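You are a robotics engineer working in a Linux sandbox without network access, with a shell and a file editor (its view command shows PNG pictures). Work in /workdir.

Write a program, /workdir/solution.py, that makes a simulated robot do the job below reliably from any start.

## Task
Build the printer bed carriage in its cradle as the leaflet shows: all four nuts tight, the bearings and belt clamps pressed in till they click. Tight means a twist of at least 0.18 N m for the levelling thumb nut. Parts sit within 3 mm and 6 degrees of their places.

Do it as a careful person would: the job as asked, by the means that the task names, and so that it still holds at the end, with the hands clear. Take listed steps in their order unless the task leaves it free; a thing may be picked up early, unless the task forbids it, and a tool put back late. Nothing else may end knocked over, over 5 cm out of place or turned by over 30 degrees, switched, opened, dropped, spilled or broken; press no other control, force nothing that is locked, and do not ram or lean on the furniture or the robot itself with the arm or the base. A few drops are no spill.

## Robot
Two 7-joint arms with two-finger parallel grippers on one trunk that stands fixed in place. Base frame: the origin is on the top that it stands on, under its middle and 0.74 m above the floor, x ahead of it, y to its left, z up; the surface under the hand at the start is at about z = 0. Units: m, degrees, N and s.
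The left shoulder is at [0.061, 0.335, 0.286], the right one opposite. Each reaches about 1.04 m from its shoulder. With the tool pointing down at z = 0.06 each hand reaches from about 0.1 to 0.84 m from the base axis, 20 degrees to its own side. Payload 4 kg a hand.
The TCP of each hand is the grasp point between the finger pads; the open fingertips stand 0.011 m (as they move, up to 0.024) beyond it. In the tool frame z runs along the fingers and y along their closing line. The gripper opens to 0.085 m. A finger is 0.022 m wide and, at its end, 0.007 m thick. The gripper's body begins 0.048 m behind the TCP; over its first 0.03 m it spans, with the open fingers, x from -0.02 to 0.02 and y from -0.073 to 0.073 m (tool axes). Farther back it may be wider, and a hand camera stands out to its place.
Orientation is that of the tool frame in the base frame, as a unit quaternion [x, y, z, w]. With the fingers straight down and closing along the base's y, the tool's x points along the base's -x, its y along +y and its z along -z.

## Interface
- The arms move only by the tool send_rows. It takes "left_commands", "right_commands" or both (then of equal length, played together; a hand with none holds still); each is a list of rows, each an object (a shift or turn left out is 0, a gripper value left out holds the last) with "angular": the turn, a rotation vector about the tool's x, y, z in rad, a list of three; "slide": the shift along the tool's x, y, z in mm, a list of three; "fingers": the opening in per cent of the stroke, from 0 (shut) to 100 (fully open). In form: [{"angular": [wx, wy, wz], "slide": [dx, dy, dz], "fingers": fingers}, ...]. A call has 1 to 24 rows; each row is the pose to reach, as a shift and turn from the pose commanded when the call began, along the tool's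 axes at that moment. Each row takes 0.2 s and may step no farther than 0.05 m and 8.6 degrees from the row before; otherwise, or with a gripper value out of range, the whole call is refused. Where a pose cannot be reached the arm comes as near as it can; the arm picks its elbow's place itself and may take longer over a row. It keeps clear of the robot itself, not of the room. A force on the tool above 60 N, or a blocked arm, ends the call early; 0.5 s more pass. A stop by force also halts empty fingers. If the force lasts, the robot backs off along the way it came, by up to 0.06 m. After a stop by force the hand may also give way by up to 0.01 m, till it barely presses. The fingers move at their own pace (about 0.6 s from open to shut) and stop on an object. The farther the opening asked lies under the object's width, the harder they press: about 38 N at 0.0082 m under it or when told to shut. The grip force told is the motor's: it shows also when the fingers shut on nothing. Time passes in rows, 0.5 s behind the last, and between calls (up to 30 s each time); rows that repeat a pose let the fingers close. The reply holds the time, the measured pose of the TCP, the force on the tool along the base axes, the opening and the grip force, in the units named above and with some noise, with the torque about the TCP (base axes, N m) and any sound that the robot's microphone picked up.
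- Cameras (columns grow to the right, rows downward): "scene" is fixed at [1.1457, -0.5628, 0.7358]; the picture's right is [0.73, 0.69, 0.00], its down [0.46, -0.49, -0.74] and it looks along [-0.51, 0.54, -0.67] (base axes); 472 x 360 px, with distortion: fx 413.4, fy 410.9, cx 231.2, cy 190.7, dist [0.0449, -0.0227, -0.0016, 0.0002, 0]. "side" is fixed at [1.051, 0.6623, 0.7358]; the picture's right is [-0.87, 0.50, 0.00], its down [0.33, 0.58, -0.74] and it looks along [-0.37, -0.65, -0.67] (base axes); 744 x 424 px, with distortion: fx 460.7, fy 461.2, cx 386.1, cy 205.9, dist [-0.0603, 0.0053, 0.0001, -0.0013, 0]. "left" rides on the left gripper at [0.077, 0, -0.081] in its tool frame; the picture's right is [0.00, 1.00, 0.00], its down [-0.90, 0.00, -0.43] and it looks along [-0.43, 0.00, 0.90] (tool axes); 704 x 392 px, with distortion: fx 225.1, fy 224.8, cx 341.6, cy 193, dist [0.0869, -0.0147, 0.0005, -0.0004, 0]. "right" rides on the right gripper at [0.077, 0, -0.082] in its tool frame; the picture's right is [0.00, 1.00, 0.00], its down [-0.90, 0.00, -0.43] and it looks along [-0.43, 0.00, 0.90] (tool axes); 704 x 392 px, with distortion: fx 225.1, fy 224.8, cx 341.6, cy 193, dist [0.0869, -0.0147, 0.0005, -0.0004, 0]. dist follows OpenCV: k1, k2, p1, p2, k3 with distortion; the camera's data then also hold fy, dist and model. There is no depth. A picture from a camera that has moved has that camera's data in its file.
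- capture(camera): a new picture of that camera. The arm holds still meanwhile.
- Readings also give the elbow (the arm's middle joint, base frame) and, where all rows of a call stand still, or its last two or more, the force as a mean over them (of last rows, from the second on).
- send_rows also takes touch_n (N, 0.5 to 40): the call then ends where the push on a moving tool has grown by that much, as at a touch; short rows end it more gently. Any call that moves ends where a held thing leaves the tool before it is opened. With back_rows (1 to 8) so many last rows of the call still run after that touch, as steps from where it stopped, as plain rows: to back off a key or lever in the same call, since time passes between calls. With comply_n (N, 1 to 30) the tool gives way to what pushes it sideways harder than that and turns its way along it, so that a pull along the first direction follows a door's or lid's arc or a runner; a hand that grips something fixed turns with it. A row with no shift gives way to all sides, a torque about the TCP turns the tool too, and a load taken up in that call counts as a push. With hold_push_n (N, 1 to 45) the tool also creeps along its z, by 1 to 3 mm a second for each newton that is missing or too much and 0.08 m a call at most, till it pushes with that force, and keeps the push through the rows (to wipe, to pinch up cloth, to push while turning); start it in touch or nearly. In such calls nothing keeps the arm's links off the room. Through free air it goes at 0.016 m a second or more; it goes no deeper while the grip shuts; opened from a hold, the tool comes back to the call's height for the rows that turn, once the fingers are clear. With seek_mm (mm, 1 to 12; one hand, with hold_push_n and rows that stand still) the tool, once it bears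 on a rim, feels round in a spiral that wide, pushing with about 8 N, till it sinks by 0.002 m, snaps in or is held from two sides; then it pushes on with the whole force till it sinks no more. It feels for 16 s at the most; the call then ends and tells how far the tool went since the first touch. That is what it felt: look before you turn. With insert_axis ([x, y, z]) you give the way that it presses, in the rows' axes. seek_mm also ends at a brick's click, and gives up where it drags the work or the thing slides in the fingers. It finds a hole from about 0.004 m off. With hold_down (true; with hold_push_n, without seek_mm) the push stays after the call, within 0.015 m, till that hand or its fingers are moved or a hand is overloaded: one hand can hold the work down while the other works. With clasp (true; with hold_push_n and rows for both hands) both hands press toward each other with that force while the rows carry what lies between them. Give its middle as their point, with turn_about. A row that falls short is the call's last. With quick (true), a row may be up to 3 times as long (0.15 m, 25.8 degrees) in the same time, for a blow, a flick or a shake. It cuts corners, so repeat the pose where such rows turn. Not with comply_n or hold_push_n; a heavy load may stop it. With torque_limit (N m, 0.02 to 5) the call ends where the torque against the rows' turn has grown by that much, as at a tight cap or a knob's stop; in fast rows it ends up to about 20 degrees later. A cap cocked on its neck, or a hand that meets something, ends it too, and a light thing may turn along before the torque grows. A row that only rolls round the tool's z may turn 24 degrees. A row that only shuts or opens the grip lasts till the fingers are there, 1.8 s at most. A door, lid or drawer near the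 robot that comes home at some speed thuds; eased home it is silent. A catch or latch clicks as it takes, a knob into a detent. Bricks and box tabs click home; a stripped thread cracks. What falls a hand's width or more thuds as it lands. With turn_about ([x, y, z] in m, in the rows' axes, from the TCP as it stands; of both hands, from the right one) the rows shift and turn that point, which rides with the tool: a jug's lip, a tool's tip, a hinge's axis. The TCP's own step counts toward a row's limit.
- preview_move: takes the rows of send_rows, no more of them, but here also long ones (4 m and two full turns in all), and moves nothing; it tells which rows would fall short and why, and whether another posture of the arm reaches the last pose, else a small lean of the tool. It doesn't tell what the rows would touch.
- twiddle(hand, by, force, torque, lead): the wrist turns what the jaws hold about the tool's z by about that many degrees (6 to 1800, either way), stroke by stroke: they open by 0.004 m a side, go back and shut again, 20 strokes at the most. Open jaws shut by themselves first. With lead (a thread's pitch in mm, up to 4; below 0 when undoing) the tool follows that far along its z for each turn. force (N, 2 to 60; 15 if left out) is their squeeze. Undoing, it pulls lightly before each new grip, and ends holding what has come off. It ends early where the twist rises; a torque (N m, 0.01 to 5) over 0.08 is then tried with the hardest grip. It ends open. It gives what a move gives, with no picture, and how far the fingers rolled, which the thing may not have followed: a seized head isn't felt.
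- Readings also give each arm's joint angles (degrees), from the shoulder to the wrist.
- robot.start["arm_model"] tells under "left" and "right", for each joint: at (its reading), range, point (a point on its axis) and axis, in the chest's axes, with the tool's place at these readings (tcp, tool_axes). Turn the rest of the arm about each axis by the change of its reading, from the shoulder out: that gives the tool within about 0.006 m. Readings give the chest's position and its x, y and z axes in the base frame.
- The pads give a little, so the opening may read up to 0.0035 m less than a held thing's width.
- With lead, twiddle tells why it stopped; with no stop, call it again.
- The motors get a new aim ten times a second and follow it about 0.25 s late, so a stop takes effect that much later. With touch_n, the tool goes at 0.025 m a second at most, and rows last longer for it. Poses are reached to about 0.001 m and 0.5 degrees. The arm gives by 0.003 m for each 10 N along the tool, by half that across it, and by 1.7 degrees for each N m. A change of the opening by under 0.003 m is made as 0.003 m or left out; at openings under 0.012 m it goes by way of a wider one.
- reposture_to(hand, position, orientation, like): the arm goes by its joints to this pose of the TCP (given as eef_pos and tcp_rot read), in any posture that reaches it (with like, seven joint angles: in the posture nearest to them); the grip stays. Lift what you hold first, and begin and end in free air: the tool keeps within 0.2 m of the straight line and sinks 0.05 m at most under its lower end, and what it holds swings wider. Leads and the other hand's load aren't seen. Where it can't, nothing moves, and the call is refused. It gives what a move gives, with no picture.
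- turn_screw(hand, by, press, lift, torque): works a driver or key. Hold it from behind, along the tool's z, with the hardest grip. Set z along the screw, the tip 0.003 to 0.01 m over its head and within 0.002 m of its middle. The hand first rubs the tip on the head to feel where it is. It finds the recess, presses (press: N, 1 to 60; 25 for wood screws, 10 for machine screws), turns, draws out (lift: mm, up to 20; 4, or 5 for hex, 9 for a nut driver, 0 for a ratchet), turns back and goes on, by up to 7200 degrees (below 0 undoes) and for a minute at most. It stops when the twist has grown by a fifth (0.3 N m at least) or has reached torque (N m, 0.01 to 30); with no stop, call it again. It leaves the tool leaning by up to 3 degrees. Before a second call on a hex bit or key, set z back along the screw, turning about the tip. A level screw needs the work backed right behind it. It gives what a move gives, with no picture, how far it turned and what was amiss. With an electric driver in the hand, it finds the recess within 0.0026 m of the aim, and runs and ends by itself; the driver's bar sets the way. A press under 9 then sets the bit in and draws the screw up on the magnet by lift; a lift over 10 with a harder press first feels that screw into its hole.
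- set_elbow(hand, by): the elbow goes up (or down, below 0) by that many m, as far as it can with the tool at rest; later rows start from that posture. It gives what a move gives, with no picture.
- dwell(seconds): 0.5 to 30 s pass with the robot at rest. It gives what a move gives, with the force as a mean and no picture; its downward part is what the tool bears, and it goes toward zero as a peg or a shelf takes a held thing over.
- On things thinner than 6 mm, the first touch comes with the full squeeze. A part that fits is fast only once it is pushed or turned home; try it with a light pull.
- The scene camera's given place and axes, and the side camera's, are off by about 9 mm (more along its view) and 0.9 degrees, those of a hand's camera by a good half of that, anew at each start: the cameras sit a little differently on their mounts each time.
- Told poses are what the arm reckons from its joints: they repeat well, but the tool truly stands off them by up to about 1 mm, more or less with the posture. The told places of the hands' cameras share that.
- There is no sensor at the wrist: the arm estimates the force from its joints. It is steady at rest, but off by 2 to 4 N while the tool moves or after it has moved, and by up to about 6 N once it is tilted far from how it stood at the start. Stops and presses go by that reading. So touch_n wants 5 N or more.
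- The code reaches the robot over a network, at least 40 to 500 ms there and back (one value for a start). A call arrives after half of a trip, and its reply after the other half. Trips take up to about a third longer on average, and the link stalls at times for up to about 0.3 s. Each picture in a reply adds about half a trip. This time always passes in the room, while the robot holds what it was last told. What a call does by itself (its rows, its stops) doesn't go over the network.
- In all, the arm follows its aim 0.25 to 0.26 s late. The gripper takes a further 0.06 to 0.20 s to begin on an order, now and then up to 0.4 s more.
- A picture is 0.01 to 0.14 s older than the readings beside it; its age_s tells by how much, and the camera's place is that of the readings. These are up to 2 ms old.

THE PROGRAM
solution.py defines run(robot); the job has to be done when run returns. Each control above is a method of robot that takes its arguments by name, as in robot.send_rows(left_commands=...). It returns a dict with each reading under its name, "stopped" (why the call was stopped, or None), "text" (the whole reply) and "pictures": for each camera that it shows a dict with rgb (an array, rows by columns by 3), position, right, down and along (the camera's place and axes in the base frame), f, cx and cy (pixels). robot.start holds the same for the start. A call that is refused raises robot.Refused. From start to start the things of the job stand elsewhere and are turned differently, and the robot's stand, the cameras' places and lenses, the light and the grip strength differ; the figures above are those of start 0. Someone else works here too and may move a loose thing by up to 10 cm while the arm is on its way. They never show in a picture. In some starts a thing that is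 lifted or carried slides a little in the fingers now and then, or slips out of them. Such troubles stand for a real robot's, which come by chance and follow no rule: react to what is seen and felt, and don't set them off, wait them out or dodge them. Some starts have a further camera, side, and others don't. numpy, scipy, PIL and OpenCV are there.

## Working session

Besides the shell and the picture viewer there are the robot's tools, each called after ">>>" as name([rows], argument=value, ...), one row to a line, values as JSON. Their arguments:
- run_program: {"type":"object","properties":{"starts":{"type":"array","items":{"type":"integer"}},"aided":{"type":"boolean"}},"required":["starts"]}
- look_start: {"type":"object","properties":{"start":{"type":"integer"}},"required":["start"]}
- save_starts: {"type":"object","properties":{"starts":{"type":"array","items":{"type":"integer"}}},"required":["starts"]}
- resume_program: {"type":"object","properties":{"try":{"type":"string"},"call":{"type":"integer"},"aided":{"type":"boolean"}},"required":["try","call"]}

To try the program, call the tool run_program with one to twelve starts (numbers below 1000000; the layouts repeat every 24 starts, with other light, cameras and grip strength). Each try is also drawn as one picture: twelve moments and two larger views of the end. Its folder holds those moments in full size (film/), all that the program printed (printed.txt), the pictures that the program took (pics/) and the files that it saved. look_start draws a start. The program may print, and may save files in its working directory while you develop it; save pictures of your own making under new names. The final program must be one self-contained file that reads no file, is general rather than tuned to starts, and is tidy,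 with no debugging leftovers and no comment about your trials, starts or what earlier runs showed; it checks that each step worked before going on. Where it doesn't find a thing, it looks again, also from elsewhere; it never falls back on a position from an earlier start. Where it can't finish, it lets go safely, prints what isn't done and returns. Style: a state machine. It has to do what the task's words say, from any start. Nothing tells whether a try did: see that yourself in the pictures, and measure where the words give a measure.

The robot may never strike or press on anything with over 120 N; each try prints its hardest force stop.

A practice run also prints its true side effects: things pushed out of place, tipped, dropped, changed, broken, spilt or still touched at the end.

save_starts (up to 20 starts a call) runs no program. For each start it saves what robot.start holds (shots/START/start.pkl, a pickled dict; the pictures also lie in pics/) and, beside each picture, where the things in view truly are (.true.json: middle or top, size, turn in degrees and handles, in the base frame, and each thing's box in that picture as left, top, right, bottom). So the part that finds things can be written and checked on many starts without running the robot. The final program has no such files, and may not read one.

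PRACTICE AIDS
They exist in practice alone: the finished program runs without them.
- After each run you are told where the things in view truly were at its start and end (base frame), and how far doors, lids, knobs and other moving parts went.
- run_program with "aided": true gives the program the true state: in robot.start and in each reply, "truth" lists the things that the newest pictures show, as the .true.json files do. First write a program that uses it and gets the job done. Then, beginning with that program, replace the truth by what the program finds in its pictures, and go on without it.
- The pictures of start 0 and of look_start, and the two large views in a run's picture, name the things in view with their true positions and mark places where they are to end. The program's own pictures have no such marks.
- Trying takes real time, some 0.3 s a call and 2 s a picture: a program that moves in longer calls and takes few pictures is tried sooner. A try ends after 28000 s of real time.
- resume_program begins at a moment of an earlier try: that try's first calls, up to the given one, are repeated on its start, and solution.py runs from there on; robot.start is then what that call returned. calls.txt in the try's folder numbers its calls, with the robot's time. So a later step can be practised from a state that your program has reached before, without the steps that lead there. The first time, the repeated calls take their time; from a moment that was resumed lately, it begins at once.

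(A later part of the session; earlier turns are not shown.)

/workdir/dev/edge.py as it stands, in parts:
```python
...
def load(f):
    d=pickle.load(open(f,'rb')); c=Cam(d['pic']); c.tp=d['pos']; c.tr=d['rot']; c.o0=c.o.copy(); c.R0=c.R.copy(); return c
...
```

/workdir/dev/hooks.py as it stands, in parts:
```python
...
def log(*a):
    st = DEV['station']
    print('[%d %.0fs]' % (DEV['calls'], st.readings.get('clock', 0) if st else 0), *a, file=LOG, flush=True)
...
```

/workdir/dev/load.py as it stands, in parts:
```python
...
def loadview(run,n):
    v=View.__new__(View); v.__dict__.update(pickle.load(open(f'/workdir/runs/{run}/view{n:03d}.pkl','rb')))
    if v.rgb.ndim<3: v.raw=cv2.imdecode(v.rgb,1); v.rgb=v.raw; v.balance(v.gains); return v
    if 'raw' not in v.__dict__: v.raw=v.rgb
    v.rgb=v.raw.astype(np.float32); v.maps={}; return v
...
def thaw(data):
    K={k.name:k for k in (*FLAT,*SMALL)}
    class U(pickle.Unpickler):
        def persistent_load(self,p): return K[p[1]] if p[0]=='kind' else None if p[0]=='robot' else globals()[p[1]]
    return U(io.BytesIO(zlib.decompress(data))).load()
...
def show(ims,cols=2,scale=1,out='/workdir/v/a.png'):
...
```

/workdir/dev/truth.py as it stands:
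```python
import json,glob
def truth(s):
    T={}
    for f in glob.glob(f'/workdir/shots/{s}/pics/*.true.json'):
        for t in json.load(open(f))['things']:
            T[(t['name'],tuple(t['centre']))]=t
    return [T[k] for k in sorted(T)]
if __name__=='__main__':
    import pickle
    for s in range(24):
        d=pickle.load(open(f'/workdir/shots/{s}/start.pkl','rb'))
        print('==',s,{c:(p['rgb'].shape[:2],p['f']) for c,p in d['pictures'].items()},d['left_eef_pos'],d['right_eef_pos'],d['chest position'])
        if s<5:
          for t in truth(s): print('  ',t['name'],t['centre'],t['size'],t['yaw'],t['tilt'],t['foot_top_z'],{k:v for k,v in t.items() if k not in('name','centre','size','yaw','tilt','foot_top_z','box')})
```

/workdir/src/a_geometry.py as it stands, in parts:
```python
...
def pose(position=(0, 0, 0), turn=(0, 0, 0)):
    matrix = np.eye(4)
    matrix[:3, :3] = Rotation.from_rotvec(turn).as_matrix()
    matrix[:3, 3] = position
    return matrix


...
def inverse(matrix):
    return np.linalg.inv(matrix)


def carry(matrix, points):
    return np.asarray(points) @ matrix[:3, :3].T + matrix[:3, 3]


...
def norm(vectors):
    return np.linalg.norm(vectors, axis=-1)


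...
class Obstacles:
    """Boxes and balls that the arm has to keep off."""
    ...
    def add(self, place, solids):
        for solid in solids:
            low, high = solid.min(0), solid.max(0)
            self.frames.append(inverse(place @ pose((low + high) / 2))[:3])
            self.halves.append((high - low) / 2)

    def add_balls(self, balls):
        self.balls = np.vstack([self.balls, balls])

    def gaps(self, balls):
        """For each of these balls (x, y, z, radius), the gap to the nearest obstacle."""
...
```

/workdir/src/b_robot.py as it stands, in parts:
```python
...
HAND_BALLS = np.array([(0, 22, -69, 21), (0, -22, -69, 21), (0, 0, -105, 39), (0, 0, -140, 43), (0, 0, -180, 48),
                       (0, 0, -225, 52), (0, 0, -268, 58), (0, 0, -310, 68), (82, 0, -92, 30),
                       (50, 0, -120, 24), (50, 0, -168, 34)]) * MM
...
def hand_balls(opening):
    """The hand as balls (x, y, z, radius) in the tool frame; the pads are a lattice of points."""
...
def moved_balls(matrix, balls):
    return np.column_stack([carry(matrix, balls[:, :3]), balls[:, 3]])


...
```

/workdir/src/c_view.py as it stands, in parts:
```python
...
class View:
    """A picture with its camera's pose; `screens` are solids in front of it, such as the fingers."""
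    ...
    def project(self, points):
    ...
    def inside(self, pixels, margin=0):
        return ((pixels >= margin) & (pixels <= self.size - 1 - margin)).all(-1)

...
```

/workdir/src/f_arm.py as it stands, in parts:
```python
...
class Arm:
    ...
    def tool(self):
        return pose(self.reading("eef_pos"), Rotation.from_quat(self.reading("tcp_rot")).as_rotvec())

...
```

```bash
cd /workdir/dev && grep -E "^\[87[0-9] " ../runs/020_start2/log.txt | cut -c1-200; cat > t_v.py <<'EOF'
from load import *
import re
L=open('../runs/020_start2/log.txt').read()
n=int(re.findall(r'\[87\d \d+s\] view (\d+)',L)[-1])
v=loadview('020_start2',n); st=thaw(v.state); arm=[a for a in st.arms if a.hand==v.hand][0]
T=v.tool.copy(); T[:3,3]=(.546,.2729,.0395); print(T)
hand=hand_balls(0.026); B=moved_balls(T,hand)
for p in st.parts:
    room=Obstacles(); room.add(p.pose,p.kind.bulk); room.add_balls(np.array([[9,9,9,0.]])); g=room.gaps(B)
    if g.min()<0.03: print(p.kind.name,p.middle*1e3,'gap %.1f'%(g.min()*1e3),hand[g.argmin()]*1e3,'in tool',carry(inverse(T),p.middle)*1e3)
print([(t['name'],t['centre']) for t in v.truth])
show([v.raw],1,1.2)
EOF
python3 t_v.py
```

```text
[870 2123s] send_rows left 8 {'touch_n': 6} [538.6 289.6  27.8] F [-1.4 -1.6  2.3] T [ 0.41 -0.13  0.07] w20.4 g39 stopped in row 8 (left hand): the force on the tool changed by as much as was asked; 
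[871 2124s] send_rows left 1  [538.6 289.6  27.7] F [-1.2 -1.6  1.5] T [ 0.4  -0.13  0.07] w29.1 g0  
[872 2126s] send_rows left 7  [534.8 288.7  75. ] F [-0.5 -1.4  0.2] T [ 0.26 -0.12 -0.07] w29.1 g0  
[872 2126s] PLAN belt clamp right w18 lean 55 -35 from [545.95 272.91  25.04] to [454.12 -18.26  28.35] goal None cost 3.5 0.5s
[873 2132s] send_rows left 22  [386.1 560.1 329.5] F [ 0.1 -1.5 -0.8] T [ 0.47 -0.01 -0.23] w29.1 g0  
[874 2133s] send_rows right 1  [ 387.3 -559.4  330.1] F [-1.2  1.2 -1.9] T [-0.03 -0.06 -0.11] w26.1 g0  
[875 2138s] send_rows right 24  [ 647.8 -175.1  216.6] F [ 0.3 -1.8  1.1] T [ 0.22  0.18 -0.15] w26.1 g0  
[876 2143s] send_rows right 22  [549.6 254.8  63.1] F [ 1.3 -2.8  3.3] T [-0.05  0.29 -0.18] w26.1 g0  
[877 2147s] reposture_to right   [552.6 254.2  61.3] F [ 1.2 -2.1  1.6] T [ 0.13  0.07 -0.23] w26.1 g0  
[879 2148s] view 91 right
[879 2148s] measure belt clamp sup 0.91 n 41 moved (0.6 -1.3 -0.0 | -0.0 0.0 -0.7) mid [540.21 288.85   8.  ] yaw 19.3 truth ([0.54, 0.29, 0.008], 20.0, 90)
[[-0.193  0.939 -0.284  0.546]
 [ 0.539  0.343  0.769  0.273]
 [ 0.82  -0.005 -0.573  0.04 ]
 [ 0.     0.     0.     1.   ]]
heated bed [639.893  69.904  27.001] gap 26.3 [   0.    0. -105.   39.] in tool [-137.832   18.554 -175.605]
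carriage plate [640.126  72.127  42.005] gap 27.3 [   0.    0. -105.   39.] in tool [-124.38    19.462 -182.556]
thumb nut [577.507 155.695  43.504] gap 14.9 [   0.    0. -105.   39.] in tool [ -66.006  -10.667 -101.366]
belt clamp [539.679 290.154   8.   ] gap 4.0 [-11.     13.     24.034   0.   ] in tool [-15.297   0.143  33.104]
[('heated bed', [0.64, 0.07, 0.027]), ('levelling spring', [0.578, -0.015, 0.023]), ('levelling spring', [0.703, -0.014, 0.023]), ('levelling spring', [0.702, 0.156, 0.023]), ('levelling spring', [0.576, 0.156, 0.023]), ('carriage plate', [0.64, 0.071, 0.042]), ('levelling thumb nut', [0.702, -0.015, 0.043]), ('levelling thumb nut', [0.576, -0.015, 0.043]), ('levelling thumb nut', [0.703, 0.155, 0.043]), ('levelling thumb nut', [0.577, 0.155, 0.043]), ('linear bearing', [0.684, 0.071, 0.048]), ('belt clamp', [0.54, 0.29, 0.008]), ('linear bearing', [0.596, 0.071, 0.048]), ('belt clamp', [0.64, 0.048, 0.047]), ('leaflet', [0.26, 0.084, 0.133]), ('small stock carton', [0.21, 0.47, 0.045])]
```

View /workdir/v/a.png

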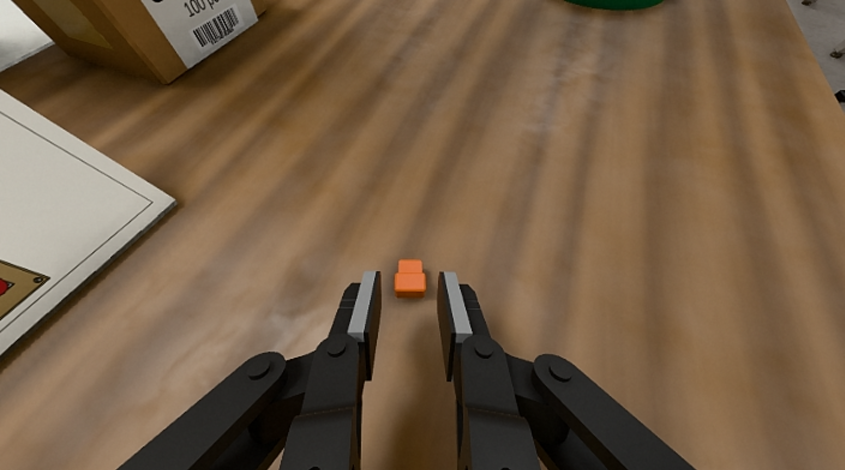

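```bash
cd /workdir/dev && cat > t_v.py <<'EOF'
from load import *
ims=[]
for s,cam,hand in [(s,c,h) for s in range(24) for c in ('scene','side') for h in ('left','right')]:
    d=pickle.load(open(f'/workdir/shots/{s}/start.pkl','rb'))
    if cam not in d['pictures']: continue
    v=View(d['pictures'][cam]); T=pose(d[hand+'_eef_pos'],Rotation.from_quat(d[hand+'_tcp_rot']).as_rotvec())
    c=carry(T,(0,0,-.09)); px=v.project(c); ray=(c-v.eye)/norm(c-v.eye)
    if v.inside(px,55): ims.append((abs(ray@T[:3,1])*v.focal[0]/norm(c-v.eye)**.5,s,cam,hand,v,T,px))
out=[]
for sc,s,cam,hand,v,T,px in sorted(ims,key=lambda a:-a[0])[:6]:
    z=4; im=cv2.resize(np.clip((v.rgb/255)**0.6*255,0,255).astype(np.uint8),None,fx=z,fy=z,interpolation=cv2.INTER_CUBIC)
    for b in HAND_BALLS:
        c=carry(T,b[:3]); cv2.circle(im,tuple((v.project(c)*z).astype(int).tolist()),int(b[3]/((c-v.eye)@v.pose[:3,2])*v.focal[0]*z),(0,255,255),1)
    cv2.circle(im,tuple((v.project(carry(T,(-.052,-.01,-.093)))*z).astype(int).tolist()),4,(255,0,0),-1)
    x,y=px.astype(int); out.append(im[max(y-55,0)*z:(y+55)*z,(x-55)*z:(x+55)*z]); print(s,cam,hand)
show(out,3,0.9)
EOF
python3 t_v.py
```

```text
7 scene right
16 side left
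17 side left
10 side right
2 scene right
22 side left
```

View /workdir/v/a.png

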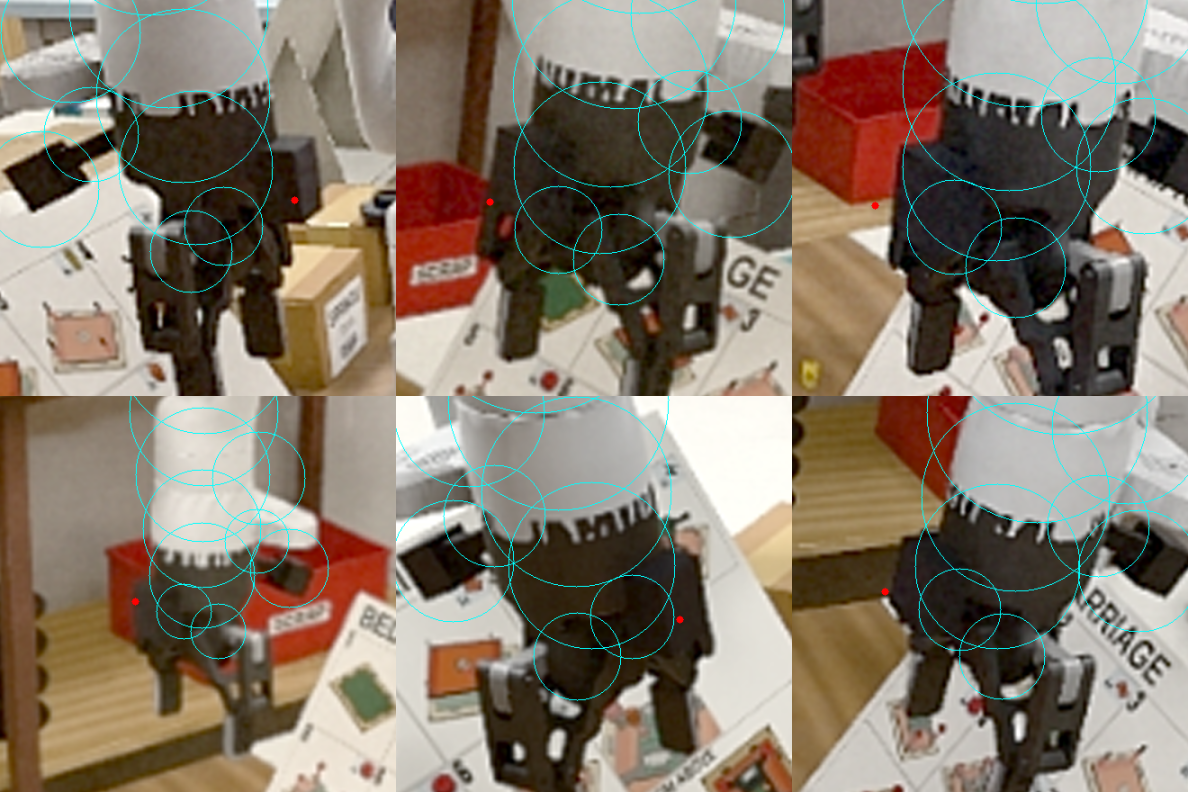

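```bash
cd /workdir && wc -l src/*.py && ls dev runs
```

```text
  143 src/a_geometry.py
  107 src/b_robot.py
  109 src/c_view.py
  154 src/d_fit.py
  198 src/e_parts.py
  122 src/ee_find.py
  162 src/f_arm.py
  193 src/g_station.py
  103 src/h_plan.py
  158 src/i_handle.py
  231 src/j_job.py
 1680 total
dev:
build.py
calib0.py
cam.py
col.py
colplot.py
colstat.pkl
colstat.py
crad.py
cradles.pkl
edge.py
hooks.py
kin.py
lib0.py
lib1.py
load.py
m1.py
m2.py
meas.py
mkstate.py
mont.py
plot.py
sil.py
sum.py
sv.py
t_b.py
t_cal.py
t_clamp.py
t_clamp2.py
t_find.py
t_lens.py
t_plan.py
t_start.py
t_swing.py
t_v.py
truth.py
tv.py
x_base.py
x_first.py
x_job.py
x_nut.py
x_nut2.py
x_nut3.py
x_off.py
x_press.py
x_step.py
x_survey.py
xl.npy
xr.npy

runs:
003_start7
004_start0
005_start0
006_start0
007_start0
007_start7
008_start1
008_start10
008_start12
008_start15
008_start19
008_start21
008_start22
008_start5
008_start6
008_start9
009_start0
010_start0
011_start0
012_start0
013_start0
014_start0
015_start0
016_start0
017_start0
018_start0
019_start0
020_start1
020_start2
020_start3
020_start4
020_start5
020_start6
020_start7
020_start8
```

```bash
cd /workdir && cat src/a_geometry.py src/b_robot.py src/c_view.py
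```

```text
"""Builds the printer bed carriage in its cradle.

Order of work, as on the leaflet: bed, springs, carriage plate, thumb nuts, bearings, belt clamps.
Lengths are in metres and angles in radians; part drawings are given in millimetres.
A pose is a 4 x 4 matrix in the base frame unless said otherwise.
"""
from collections import Counter, namedtuple
from dataclasses import dataclass
from itertools import product

import cv2
import numpy as np
from scipy.optimize import least_squares
from scipy.sparse.csgraph import dijkstra
from scipy.spatial.transform import Rotation

MM = 0.001
DEG = np.pi / 180
X, Y, Z = np.eye(3)


class Trouble(Exception):
    """A step did not go as planned."""


# ---------------------------------------------------------------- geometry

def pose(position=(0, 0, 0), turn=(0, 0, 0)):
    matrix = np.eye(4)
    matrix[:3, :3] = Rotation.from_rotvec(turn).as_matrix()
    matrix[:3, 3] = position
    return matrix


def shift(x=0.0, y=0.0, z=0.0):
    return pose((x, y, z))


def spin(axis, angle):
    return pose(turn=axis * angle)


def inverse(matrix):
    return np.linalg.inv(matrix)


def carry(matrix, points):
    return np.asarray(points) @ matrix[:3, :3].T + matrix[:3, 3]


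def placed(matrix, solids):
    return [carry(matrix, solid) for solid in solids]


def turn_of(matrix):
    return Rotation.from_matrix(matrix[:3, :3]).as_rotvec()


def yaw_of(matrix):
    return np.arctan2(matrix[1, 0], matrix[0, 0])


def tilt_of(matrix):
    return np.arccos(np.clip(matrix[2, 2], -1, 1))


def norm(vectors):
    return np.linalg.norm(vectors, axis=-1)


def apart(first, second):
    """Level distance between two poses."""
    return norm(first[:2, 3] - second[:2, 3])


def between(first, second, share):
    blend = first @ pose(turn=share * turn_of(inverse(first) @ second))
    blend[:3, 3] = first[:3, 3] + share * (second[:3, 3] - first[:3, 3])
    return blend


def raised(matrix, height):
    return shift(z=height) @ matrix


def pointing(heading, lean):
    """The tool pointing down, its camera toward the heading and its fingers leaning that way."""
    return spin(Z, heading) @ spin(Y, -lean) @ spin(X, np.pi)


def block(x0, x1, y0, y1, z0, z1):
    """Corners of a box drawn in millimetres."""
    return np.array(list(product((x0, x1), (y0, y1), (z0, z1)))) * MM


def rod(x, y, z0, z1, radius, sides=24):
    """Corners of an upright cylinder drawn in millimetres."""
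    angles = np.arange(sides) * 2 * np.pi / sides
    return np.array([(x + radius * np.cos(a), y + radius * np.sin(a), z) for z in (z0, z1) for a in angles]) * MM


def covers(place, solids, point, margin=0.0):
    """Whether a point lies over or under the outline box of some solids."""
    corners, local = np.vstack(solids)[:, :2], carry(inverse(place), point)[:2]
    return bool((local >= corners.min(0) - margin).all() and (local <= corners.max(0) + margin).all())


def balls_of(solids):
    """Points all over the outline boxes of some solids, as balls of no size."""
    points = [np.array(list(product(*(np.linspace(low, high, int((high - low) / 0.025) + 2)
                                      for low, high in zip(solid.min(0), solid.max(0)))))) for solid in solids]
    return np.pad(np.vstack(points), ((0, 0), (0, 1)))


class Obstacles:
    """Boxes and balls that the arm has to keep off."""

    def __init__(self):
        self.frames, self.halves = [], []
        self.balls = np.zeros((0, 4))

    def add(self, place, solids):
        for solid in solids:
            low, high = solid.min(0), solid.max(0)
            self.frames.append(inverse(place @ pose((low + high) / 2))[:3])
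            self.halves.append((high - low) / 2)

    def add_balls(self, balls):
        self.balls = np.vstack([self.balls, balls])

    def gaps(self, balls):
        """For each of these balls (x, y, z, radius), the gap to the nearest obstacle."""
        centres = balls[:, :3]
        frames = np.array(self.frames)
        beyond = np.abs(centres @ frames[:, :, :3].transpose(0, 2, 1) + frames[:, None, :, 3])
        beyond -= np.array(self.halves)[:, None]
        to_boxes = norm(np.maximum(beyond, 0)) + np.minimum(beyond.max(-1), 0)
        to_balls = norm(centres - self.balls[:, None, :3]) - self.balls[:, 3:]
        return np.vstack([to_boxes, to_balls]).min(0) - balls[:, 3]

    def clearance(self, balls):
        """The least gap between any of these balls and the obstacles or the bench."""
        return min(self.gaps(balls).min(), (balls[:, 2] - balls[:, 3]).min())
# ---------------------------------------------------------------- the robot's build

STROKE = 0.085
PAD_HALF_WIDTH = 0.011
PAD_THICKNESS = 0.007
PAD_LENGTH = 0.0375
CAMERA_AT = np.array([0.077, 0.0, -0.081])
CAMERA_LOOKS = np.array([-0.43, 0.0, 0.903])
CAMERA_DOWN = np.array([-0.903, 0.0, -0.43])
HAND_BALLS = np.array([(0, 22, -69, 21), (0, -22, -69, 21), (0, 0, -105, 39), (0, 0, -140, 43), (0, 0, -180, 48),
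                       (0, 0, -225, 52), (0, 0, -268, 58), (0, 0, -310, 68), (82, 0, -92, 30),
                       (50, 0, -120, 24), (50, 0, -168, 34)]) * MM
TRUNK = [block(-85, 85, -85, 85, 0, 130), block(-60, 60, -60, 60, 0, 900)]

# For each joint: the range that may be used and the range that is comfortable, in degrees.
JOINT_USABLE = np.array([(-165, 165), (-20, 110), (-1, 1), (17, 141), (-140, 140), (14, 112), (-163, 163)]) * DEG
JOINT_EASY = np.array([(-120, 120), (0, 80), (-1, 1), (45, 125), (-50, 50), (35, 95), (-100, 100)]) * DEG
JOINT_STRAIN = np.array([0.3, 1.0, 0.0, 12.0, 0.6, 7.0, 1.0])


def reach_of_fingers(opening):
    """How far the fingertips stand beyond the TCP; the pads swing on links as they shut."""
    link, open_offset = 0.05715, 0.0376
    offset = open_offset - (STROKE - opening) / 2
    return 0.0105 + np.sqrt(link ** 2 - offset ** 2) - np.sqrt(link ** 2 - open_offset ** 2)


def hand_balls(opening):
    """The hand as balls (x, y, z, radius) in the tool frame; the pads are a lattice of points."""
    tip, half = reach_of_fingers(opening), opening / 2
    finger = [(x, half + y, tip - z, 0.0) for x in np.linspace(-PAD_HALF_WIDTH, PAD_HALF_WIDTH, 6)
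              for y in (0, PAD_THICKNESS / 2, PAD_THICKNESS) for z in (0, 0.005, 0.011, 0.018)]
    finger += [(0, half + 0.007, tip - 0.018, 0.007), (0, half + 0.009, tip - 0.032, 0.011),
               (0, half + 0.013, tip - 0.050, 0.017), (0, 0.5 * half + 0.031, -0.066, 0.021)]
    finger = np.array(finger)
    return np.vstack([finger, finger * (1, -1, 1, 1), HAND_BALLS])


def finger_solids(opening):
    """The fingers as they hide things from the hand's camera, in the tool frame."""
    tip, half = reach_of_fingers(opening) / MM, opening / 2 / MM
    pad = block(-11, 11, half, half + 7, tip - 38, tip - 1)
    holder = np.vstack([block(-7, 7, half, half + 13, tip - 12, tip - 11),
                        block(-13, 13, half + 2, half + 20, tip - 50, tip - 42)])
    links = np.vstack([block(-19, 19, half + 2, half + 24, tip - 44, tip - 42), block(-20, 20, 8, 80, -62, -60),
                       block(-15, 15, half + 20, half + 44, tip - 56, tip - 48)])
    palm = block(-25, 25, 0, 40, -70, -51)
    return [solid * (1, side, 1) for solid in (pad, holder, links, palm) for side in (1, -1)]


def moved_balls(matrix, balls):
    return np.column_stack([carry(matrix, balls[:, :3]), balls[:, 3]])


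class Kinematics:
    """One arm's joints, with a closed solution for the posture that has the elbow straight up."""

    def __init__(self, model, readings):
        chest = pose(readings["chest position"])
        chest[:3, :3] = np.array(readings["chest axes"]).T
        self.points = carry(chest, model["point"])
        self.axes = np.array(model["axis"]) @ chest[:3, :3].T
        self.axes /= norm(self.axes)[:, None]
        self.tool = chest @ pose(model["tcp"], Rotation.from_matrix(np.array(model["tool_axes"]).T).as_rotvec())
        self.points, self.axes, self.tool = self.forward(-np.radians(model["at"]))
        self.signs = np.sign(self.axes[:, 1] + self.axes[:, 2])
        self.shoulder = np.append(self.points[0, :2], self.points[1, 2])
        self.upper_arm, self.forearm, self.hand = np.diff(np.append(self.points[1::2, 2], self.tool[2, 3]))

    def forward(self, joints):
        """Points on the joints, their axes and the tool's pose."""
        motion = np.eye(4)
        points, axes = [], []
        for point, axis, step in zip(self.points, self.axes,
                                     Rotation.from_rotvec(self.axes * joints[:, None]).as_matrix()):
            points.append(carry(motion, point))
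            axes.append(motion[:3, :3] @ axis)
            motion[:3, 3] += motion[:3, :3] @ (point - step @ point)
            motion[:3, :3] = motion[:3, :3] @ step
        return np.array(points), np.array(axes), motion @ self.tool

    def solve(self, poses):
        """Joint angles and strain for each pose; the strain is infinite for a pose out of reach."""
        poses = np.reshape(poses, (-1, 4, 4))
        wrist = poses[:, :3, 3] - self.hand * poses[:, :3, 2] - self.shoulder
        swing = np.arctan2(wrist[:, 1], wrist[:, 0])
        cosine = (norm(wrist) ** 2 - self.upper_arm ** 2 - self.forearm ** 2) / (2 * self.upper_arm * self.forearm)
        elbow = np.arccos(np.clip(cosine, -1, 1))
        lift = np.arctan2(norm(wrist[:, :2]), wrist[:, 2]) - np.arctan2(
            self.forearm * np.sin(elbow), self.upper_arm + self.forearm * np.cos(elbow))
        forearm = Rotation.from_euler("ZY", np.column_stack([swing, lift + elbow])).as_matrix()
        rest = forearm.transpose(0, 2, 1) @ poses[:, :3, :3] @ self.tool[:3, :3].T
        joints = np.column_stack([swing, lift, 0 * lift, elbow, np.arctan2(rest[:, 1, 2], rest[:, 0, 2]),
                                  np.arccos(np.clip(rest[:, 2, 2], -1, 1)), np.arctan2(rest[:, 2, 1], -rest[:, 2, 0])])
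        strain = (joints - np.clip(joints, *JOINT_EASY.T)) ** 2 @ JOINT_STRAIN
        strain[(joints != np.clip(joints, *JOINT_USABLE.T)).any(1)] = np.inf
        return joints * self.signs, strain

    def link_balls(self, joints):
        """Upper arm and forearm as balls, and the tool's pose."""
        points, _, tool = self.forward(joints)
        shoulder, elbow, wrist = points[1::2]
        centres = [shoulder + share * (elbow - shoulder) for share in np.linspace(0.3, 1, 6)]
        centres += [elbow + share * (wrist - elbow) for share in np.linspace(0.2, 0.8, 4)]
        return np.column_stack([centres, np.full(len(centres), 0.062)]), tool


# ---------------------------------------------------------------- pictures

class View:
    """A picture with its camera's pose; `screens` are solids in front of it, such as the fingers."""

    def __init__(self, picture, gains=np.ones(3)):
        self.rgb = picture["rgb"]
        self.balance(gains)
        axes = np.column_stack([picture["right"], picture["down"], picture["along"]])
        self.pose = pose(picture["position"], Rotation.from_matrix(axes).as_rotvec())
        self.focal = np.array([picture["f"], picture.get("fy", picture["f"])], float)
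        self.centre = np.array([picture["cx"], picture["cy"]], float)
        self.distortion = np.array(picture.get("dist", np.zeros(5)), float)
        self.size = np.array(self.rgb.shape[1::-1])
        self.tool = None
        self.screens = []

    @property
    def eye(self):
        return self.pose[:3, 3]

    def mount(self, mount):
        """Sets where the camera sits on the tool."""
        self.pose = self.tool @ mount

    def balance(self, gains):
        self.rgb = (self.rgb * gains).astype(np.float32)
        self.maps = {}

    def map(self, colour):
        """How much each pixel has a colour; the last two maps are kept."""
        if colour not in self.maps:
            self.maps = dict([*list(self.maps.items())[-1:], (colour, colour(self.rgb).astype(np.float32))])
        return self.maps[colour]

    def flatten(self, points):
        """Where the points would show without the lens's distortion, per unit of focal length."""
        local = (np.asarray(points) - self.eye) @ self.pose[:3, :3]
        return local[..., :2] / np.maximum(local[..., 2:], 0.002)

    def project(self, points):
        flat = self.flatten(points)
        x, y = flat[..., 0], flat[..., 1]
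        k1, k2, p1, p2, k3 = self.distortion
        square = np.minimum(x * x + y * y, 3.0)
        radial = 1 + square * (k1 + square * (k2 + square * k3))
        bent = np.stack([x * radial + 2 * p1 * x * y + p2 * (square + 2 * np.minimum(x * x, 3.0)),
                         y * radial + 2 * p2 * x * y + p1 * (square + 2 * np.minimum(y * y, 3.0))], -1)
        return bent * self.focal + self.centre

    def meet(self, pixel, height):
        """Where the sight line through a pixel comes down to a height."""
        lens = np.array([(self.focal[0], 0, self.centre[0]), (0, self.focal[1], self.centre[1]), (0, 0, 1)])
        sight = self.pose[:3, :3] @ np.append(cv2.undistortPoints(np.array([[pixel]], float), lens, self.distortion), 1)
        return self.eye + sight * (height - self.eye[2]) / min(sight[2], -0.001)

    def inside(self, pixels, margin=0):
        return ((pixels >= margin) & (pixels <= self.size - 1 - margin)).all(-1)

    def shows(self, point, mask):
        pixel = self.project(point)
        return bool(self.inside(pixel) and mask[int(pixel[1]), int(pixel[0])])

    def paint(self, solids):
        """A mask of the pixels that these convex solids cover."""
        mask = np.zeros(self.rgb.shape[:2], np.uint8)
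        for solid in solids:
            ring = solid[cv2.convexHull(self.flatten(solid).astype(np.float32), returnPoints=False)[:, 0]]
            shares = np.linspace(0, 1, 4, endpoint=False)[:, None]
            ring = (ring[:, None] + shares * (np.roll(ring, -1, 0) - ring)[:, None]).reshape(-1, 3)
            corners = np.clip(self.project(ring), -3000, 3000)
            cv2.fillPoly(mask, [np.round(corners * 16).astype(np.int32)], 1, shift=4)
        return mask > 0

    def clear(self, screens=()):
        """A mask of the pixels that no screen hides."""
        return ~widen(self.paint([*self.screens, *screens]), 2)


class Chart:
    """A level grid over the bench, on which pictures are laid out as if seen from straight above."""

    def __init__(self, middle, half_size, cell, height):
        self.cell, self.height = cell, height
        self.origin = np.asarray(middle[:2]) - half_size
        xs, ys = (np.arange(int(2 * half / cell) + 1) * cell for half in np.broadcast_to(half_size, 2))
        self.points = np.stack(np.broadcast_arrays(self.origin[0] + xs[:, None], self.origin[1] + ys, height), -1)

    def overlay(self, views, colour, screens=()):
        """How much each cell has a colour, as a mean over the views that show it; steep and near views count most."""
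        total, weights = 0.0, 1e-6
        for view in views:
            pixels = view.project(self.points).astype(np.float32)
            shown = cv2.remap(view.clear(screens).astype(np.float32), pixels, None, cv2.INTER_NEAREST)
            weight = shown * (view.eye[2] / norm(self.points - view.eye) ** 2) ** 2
            total = total + weight * cv2.remap(view.map(colour), pixels, None, cv2.INTER_LINEAR)
            weights = weights + weight
        return (total / weights).astype(np.float32)


def widen(mask, pixels):
    return cv2.dilate(mask.astype(np.uint8), np.ones((2 * pixels + 1, 2 * pixels + 1), np.uint8)) > 0


def soft(value, low, high):
    """0 at `low` and beyond, rising to 1 at `high` and beyond."""
    return np.clip((value - low) / (high - low), 0, 1)
```

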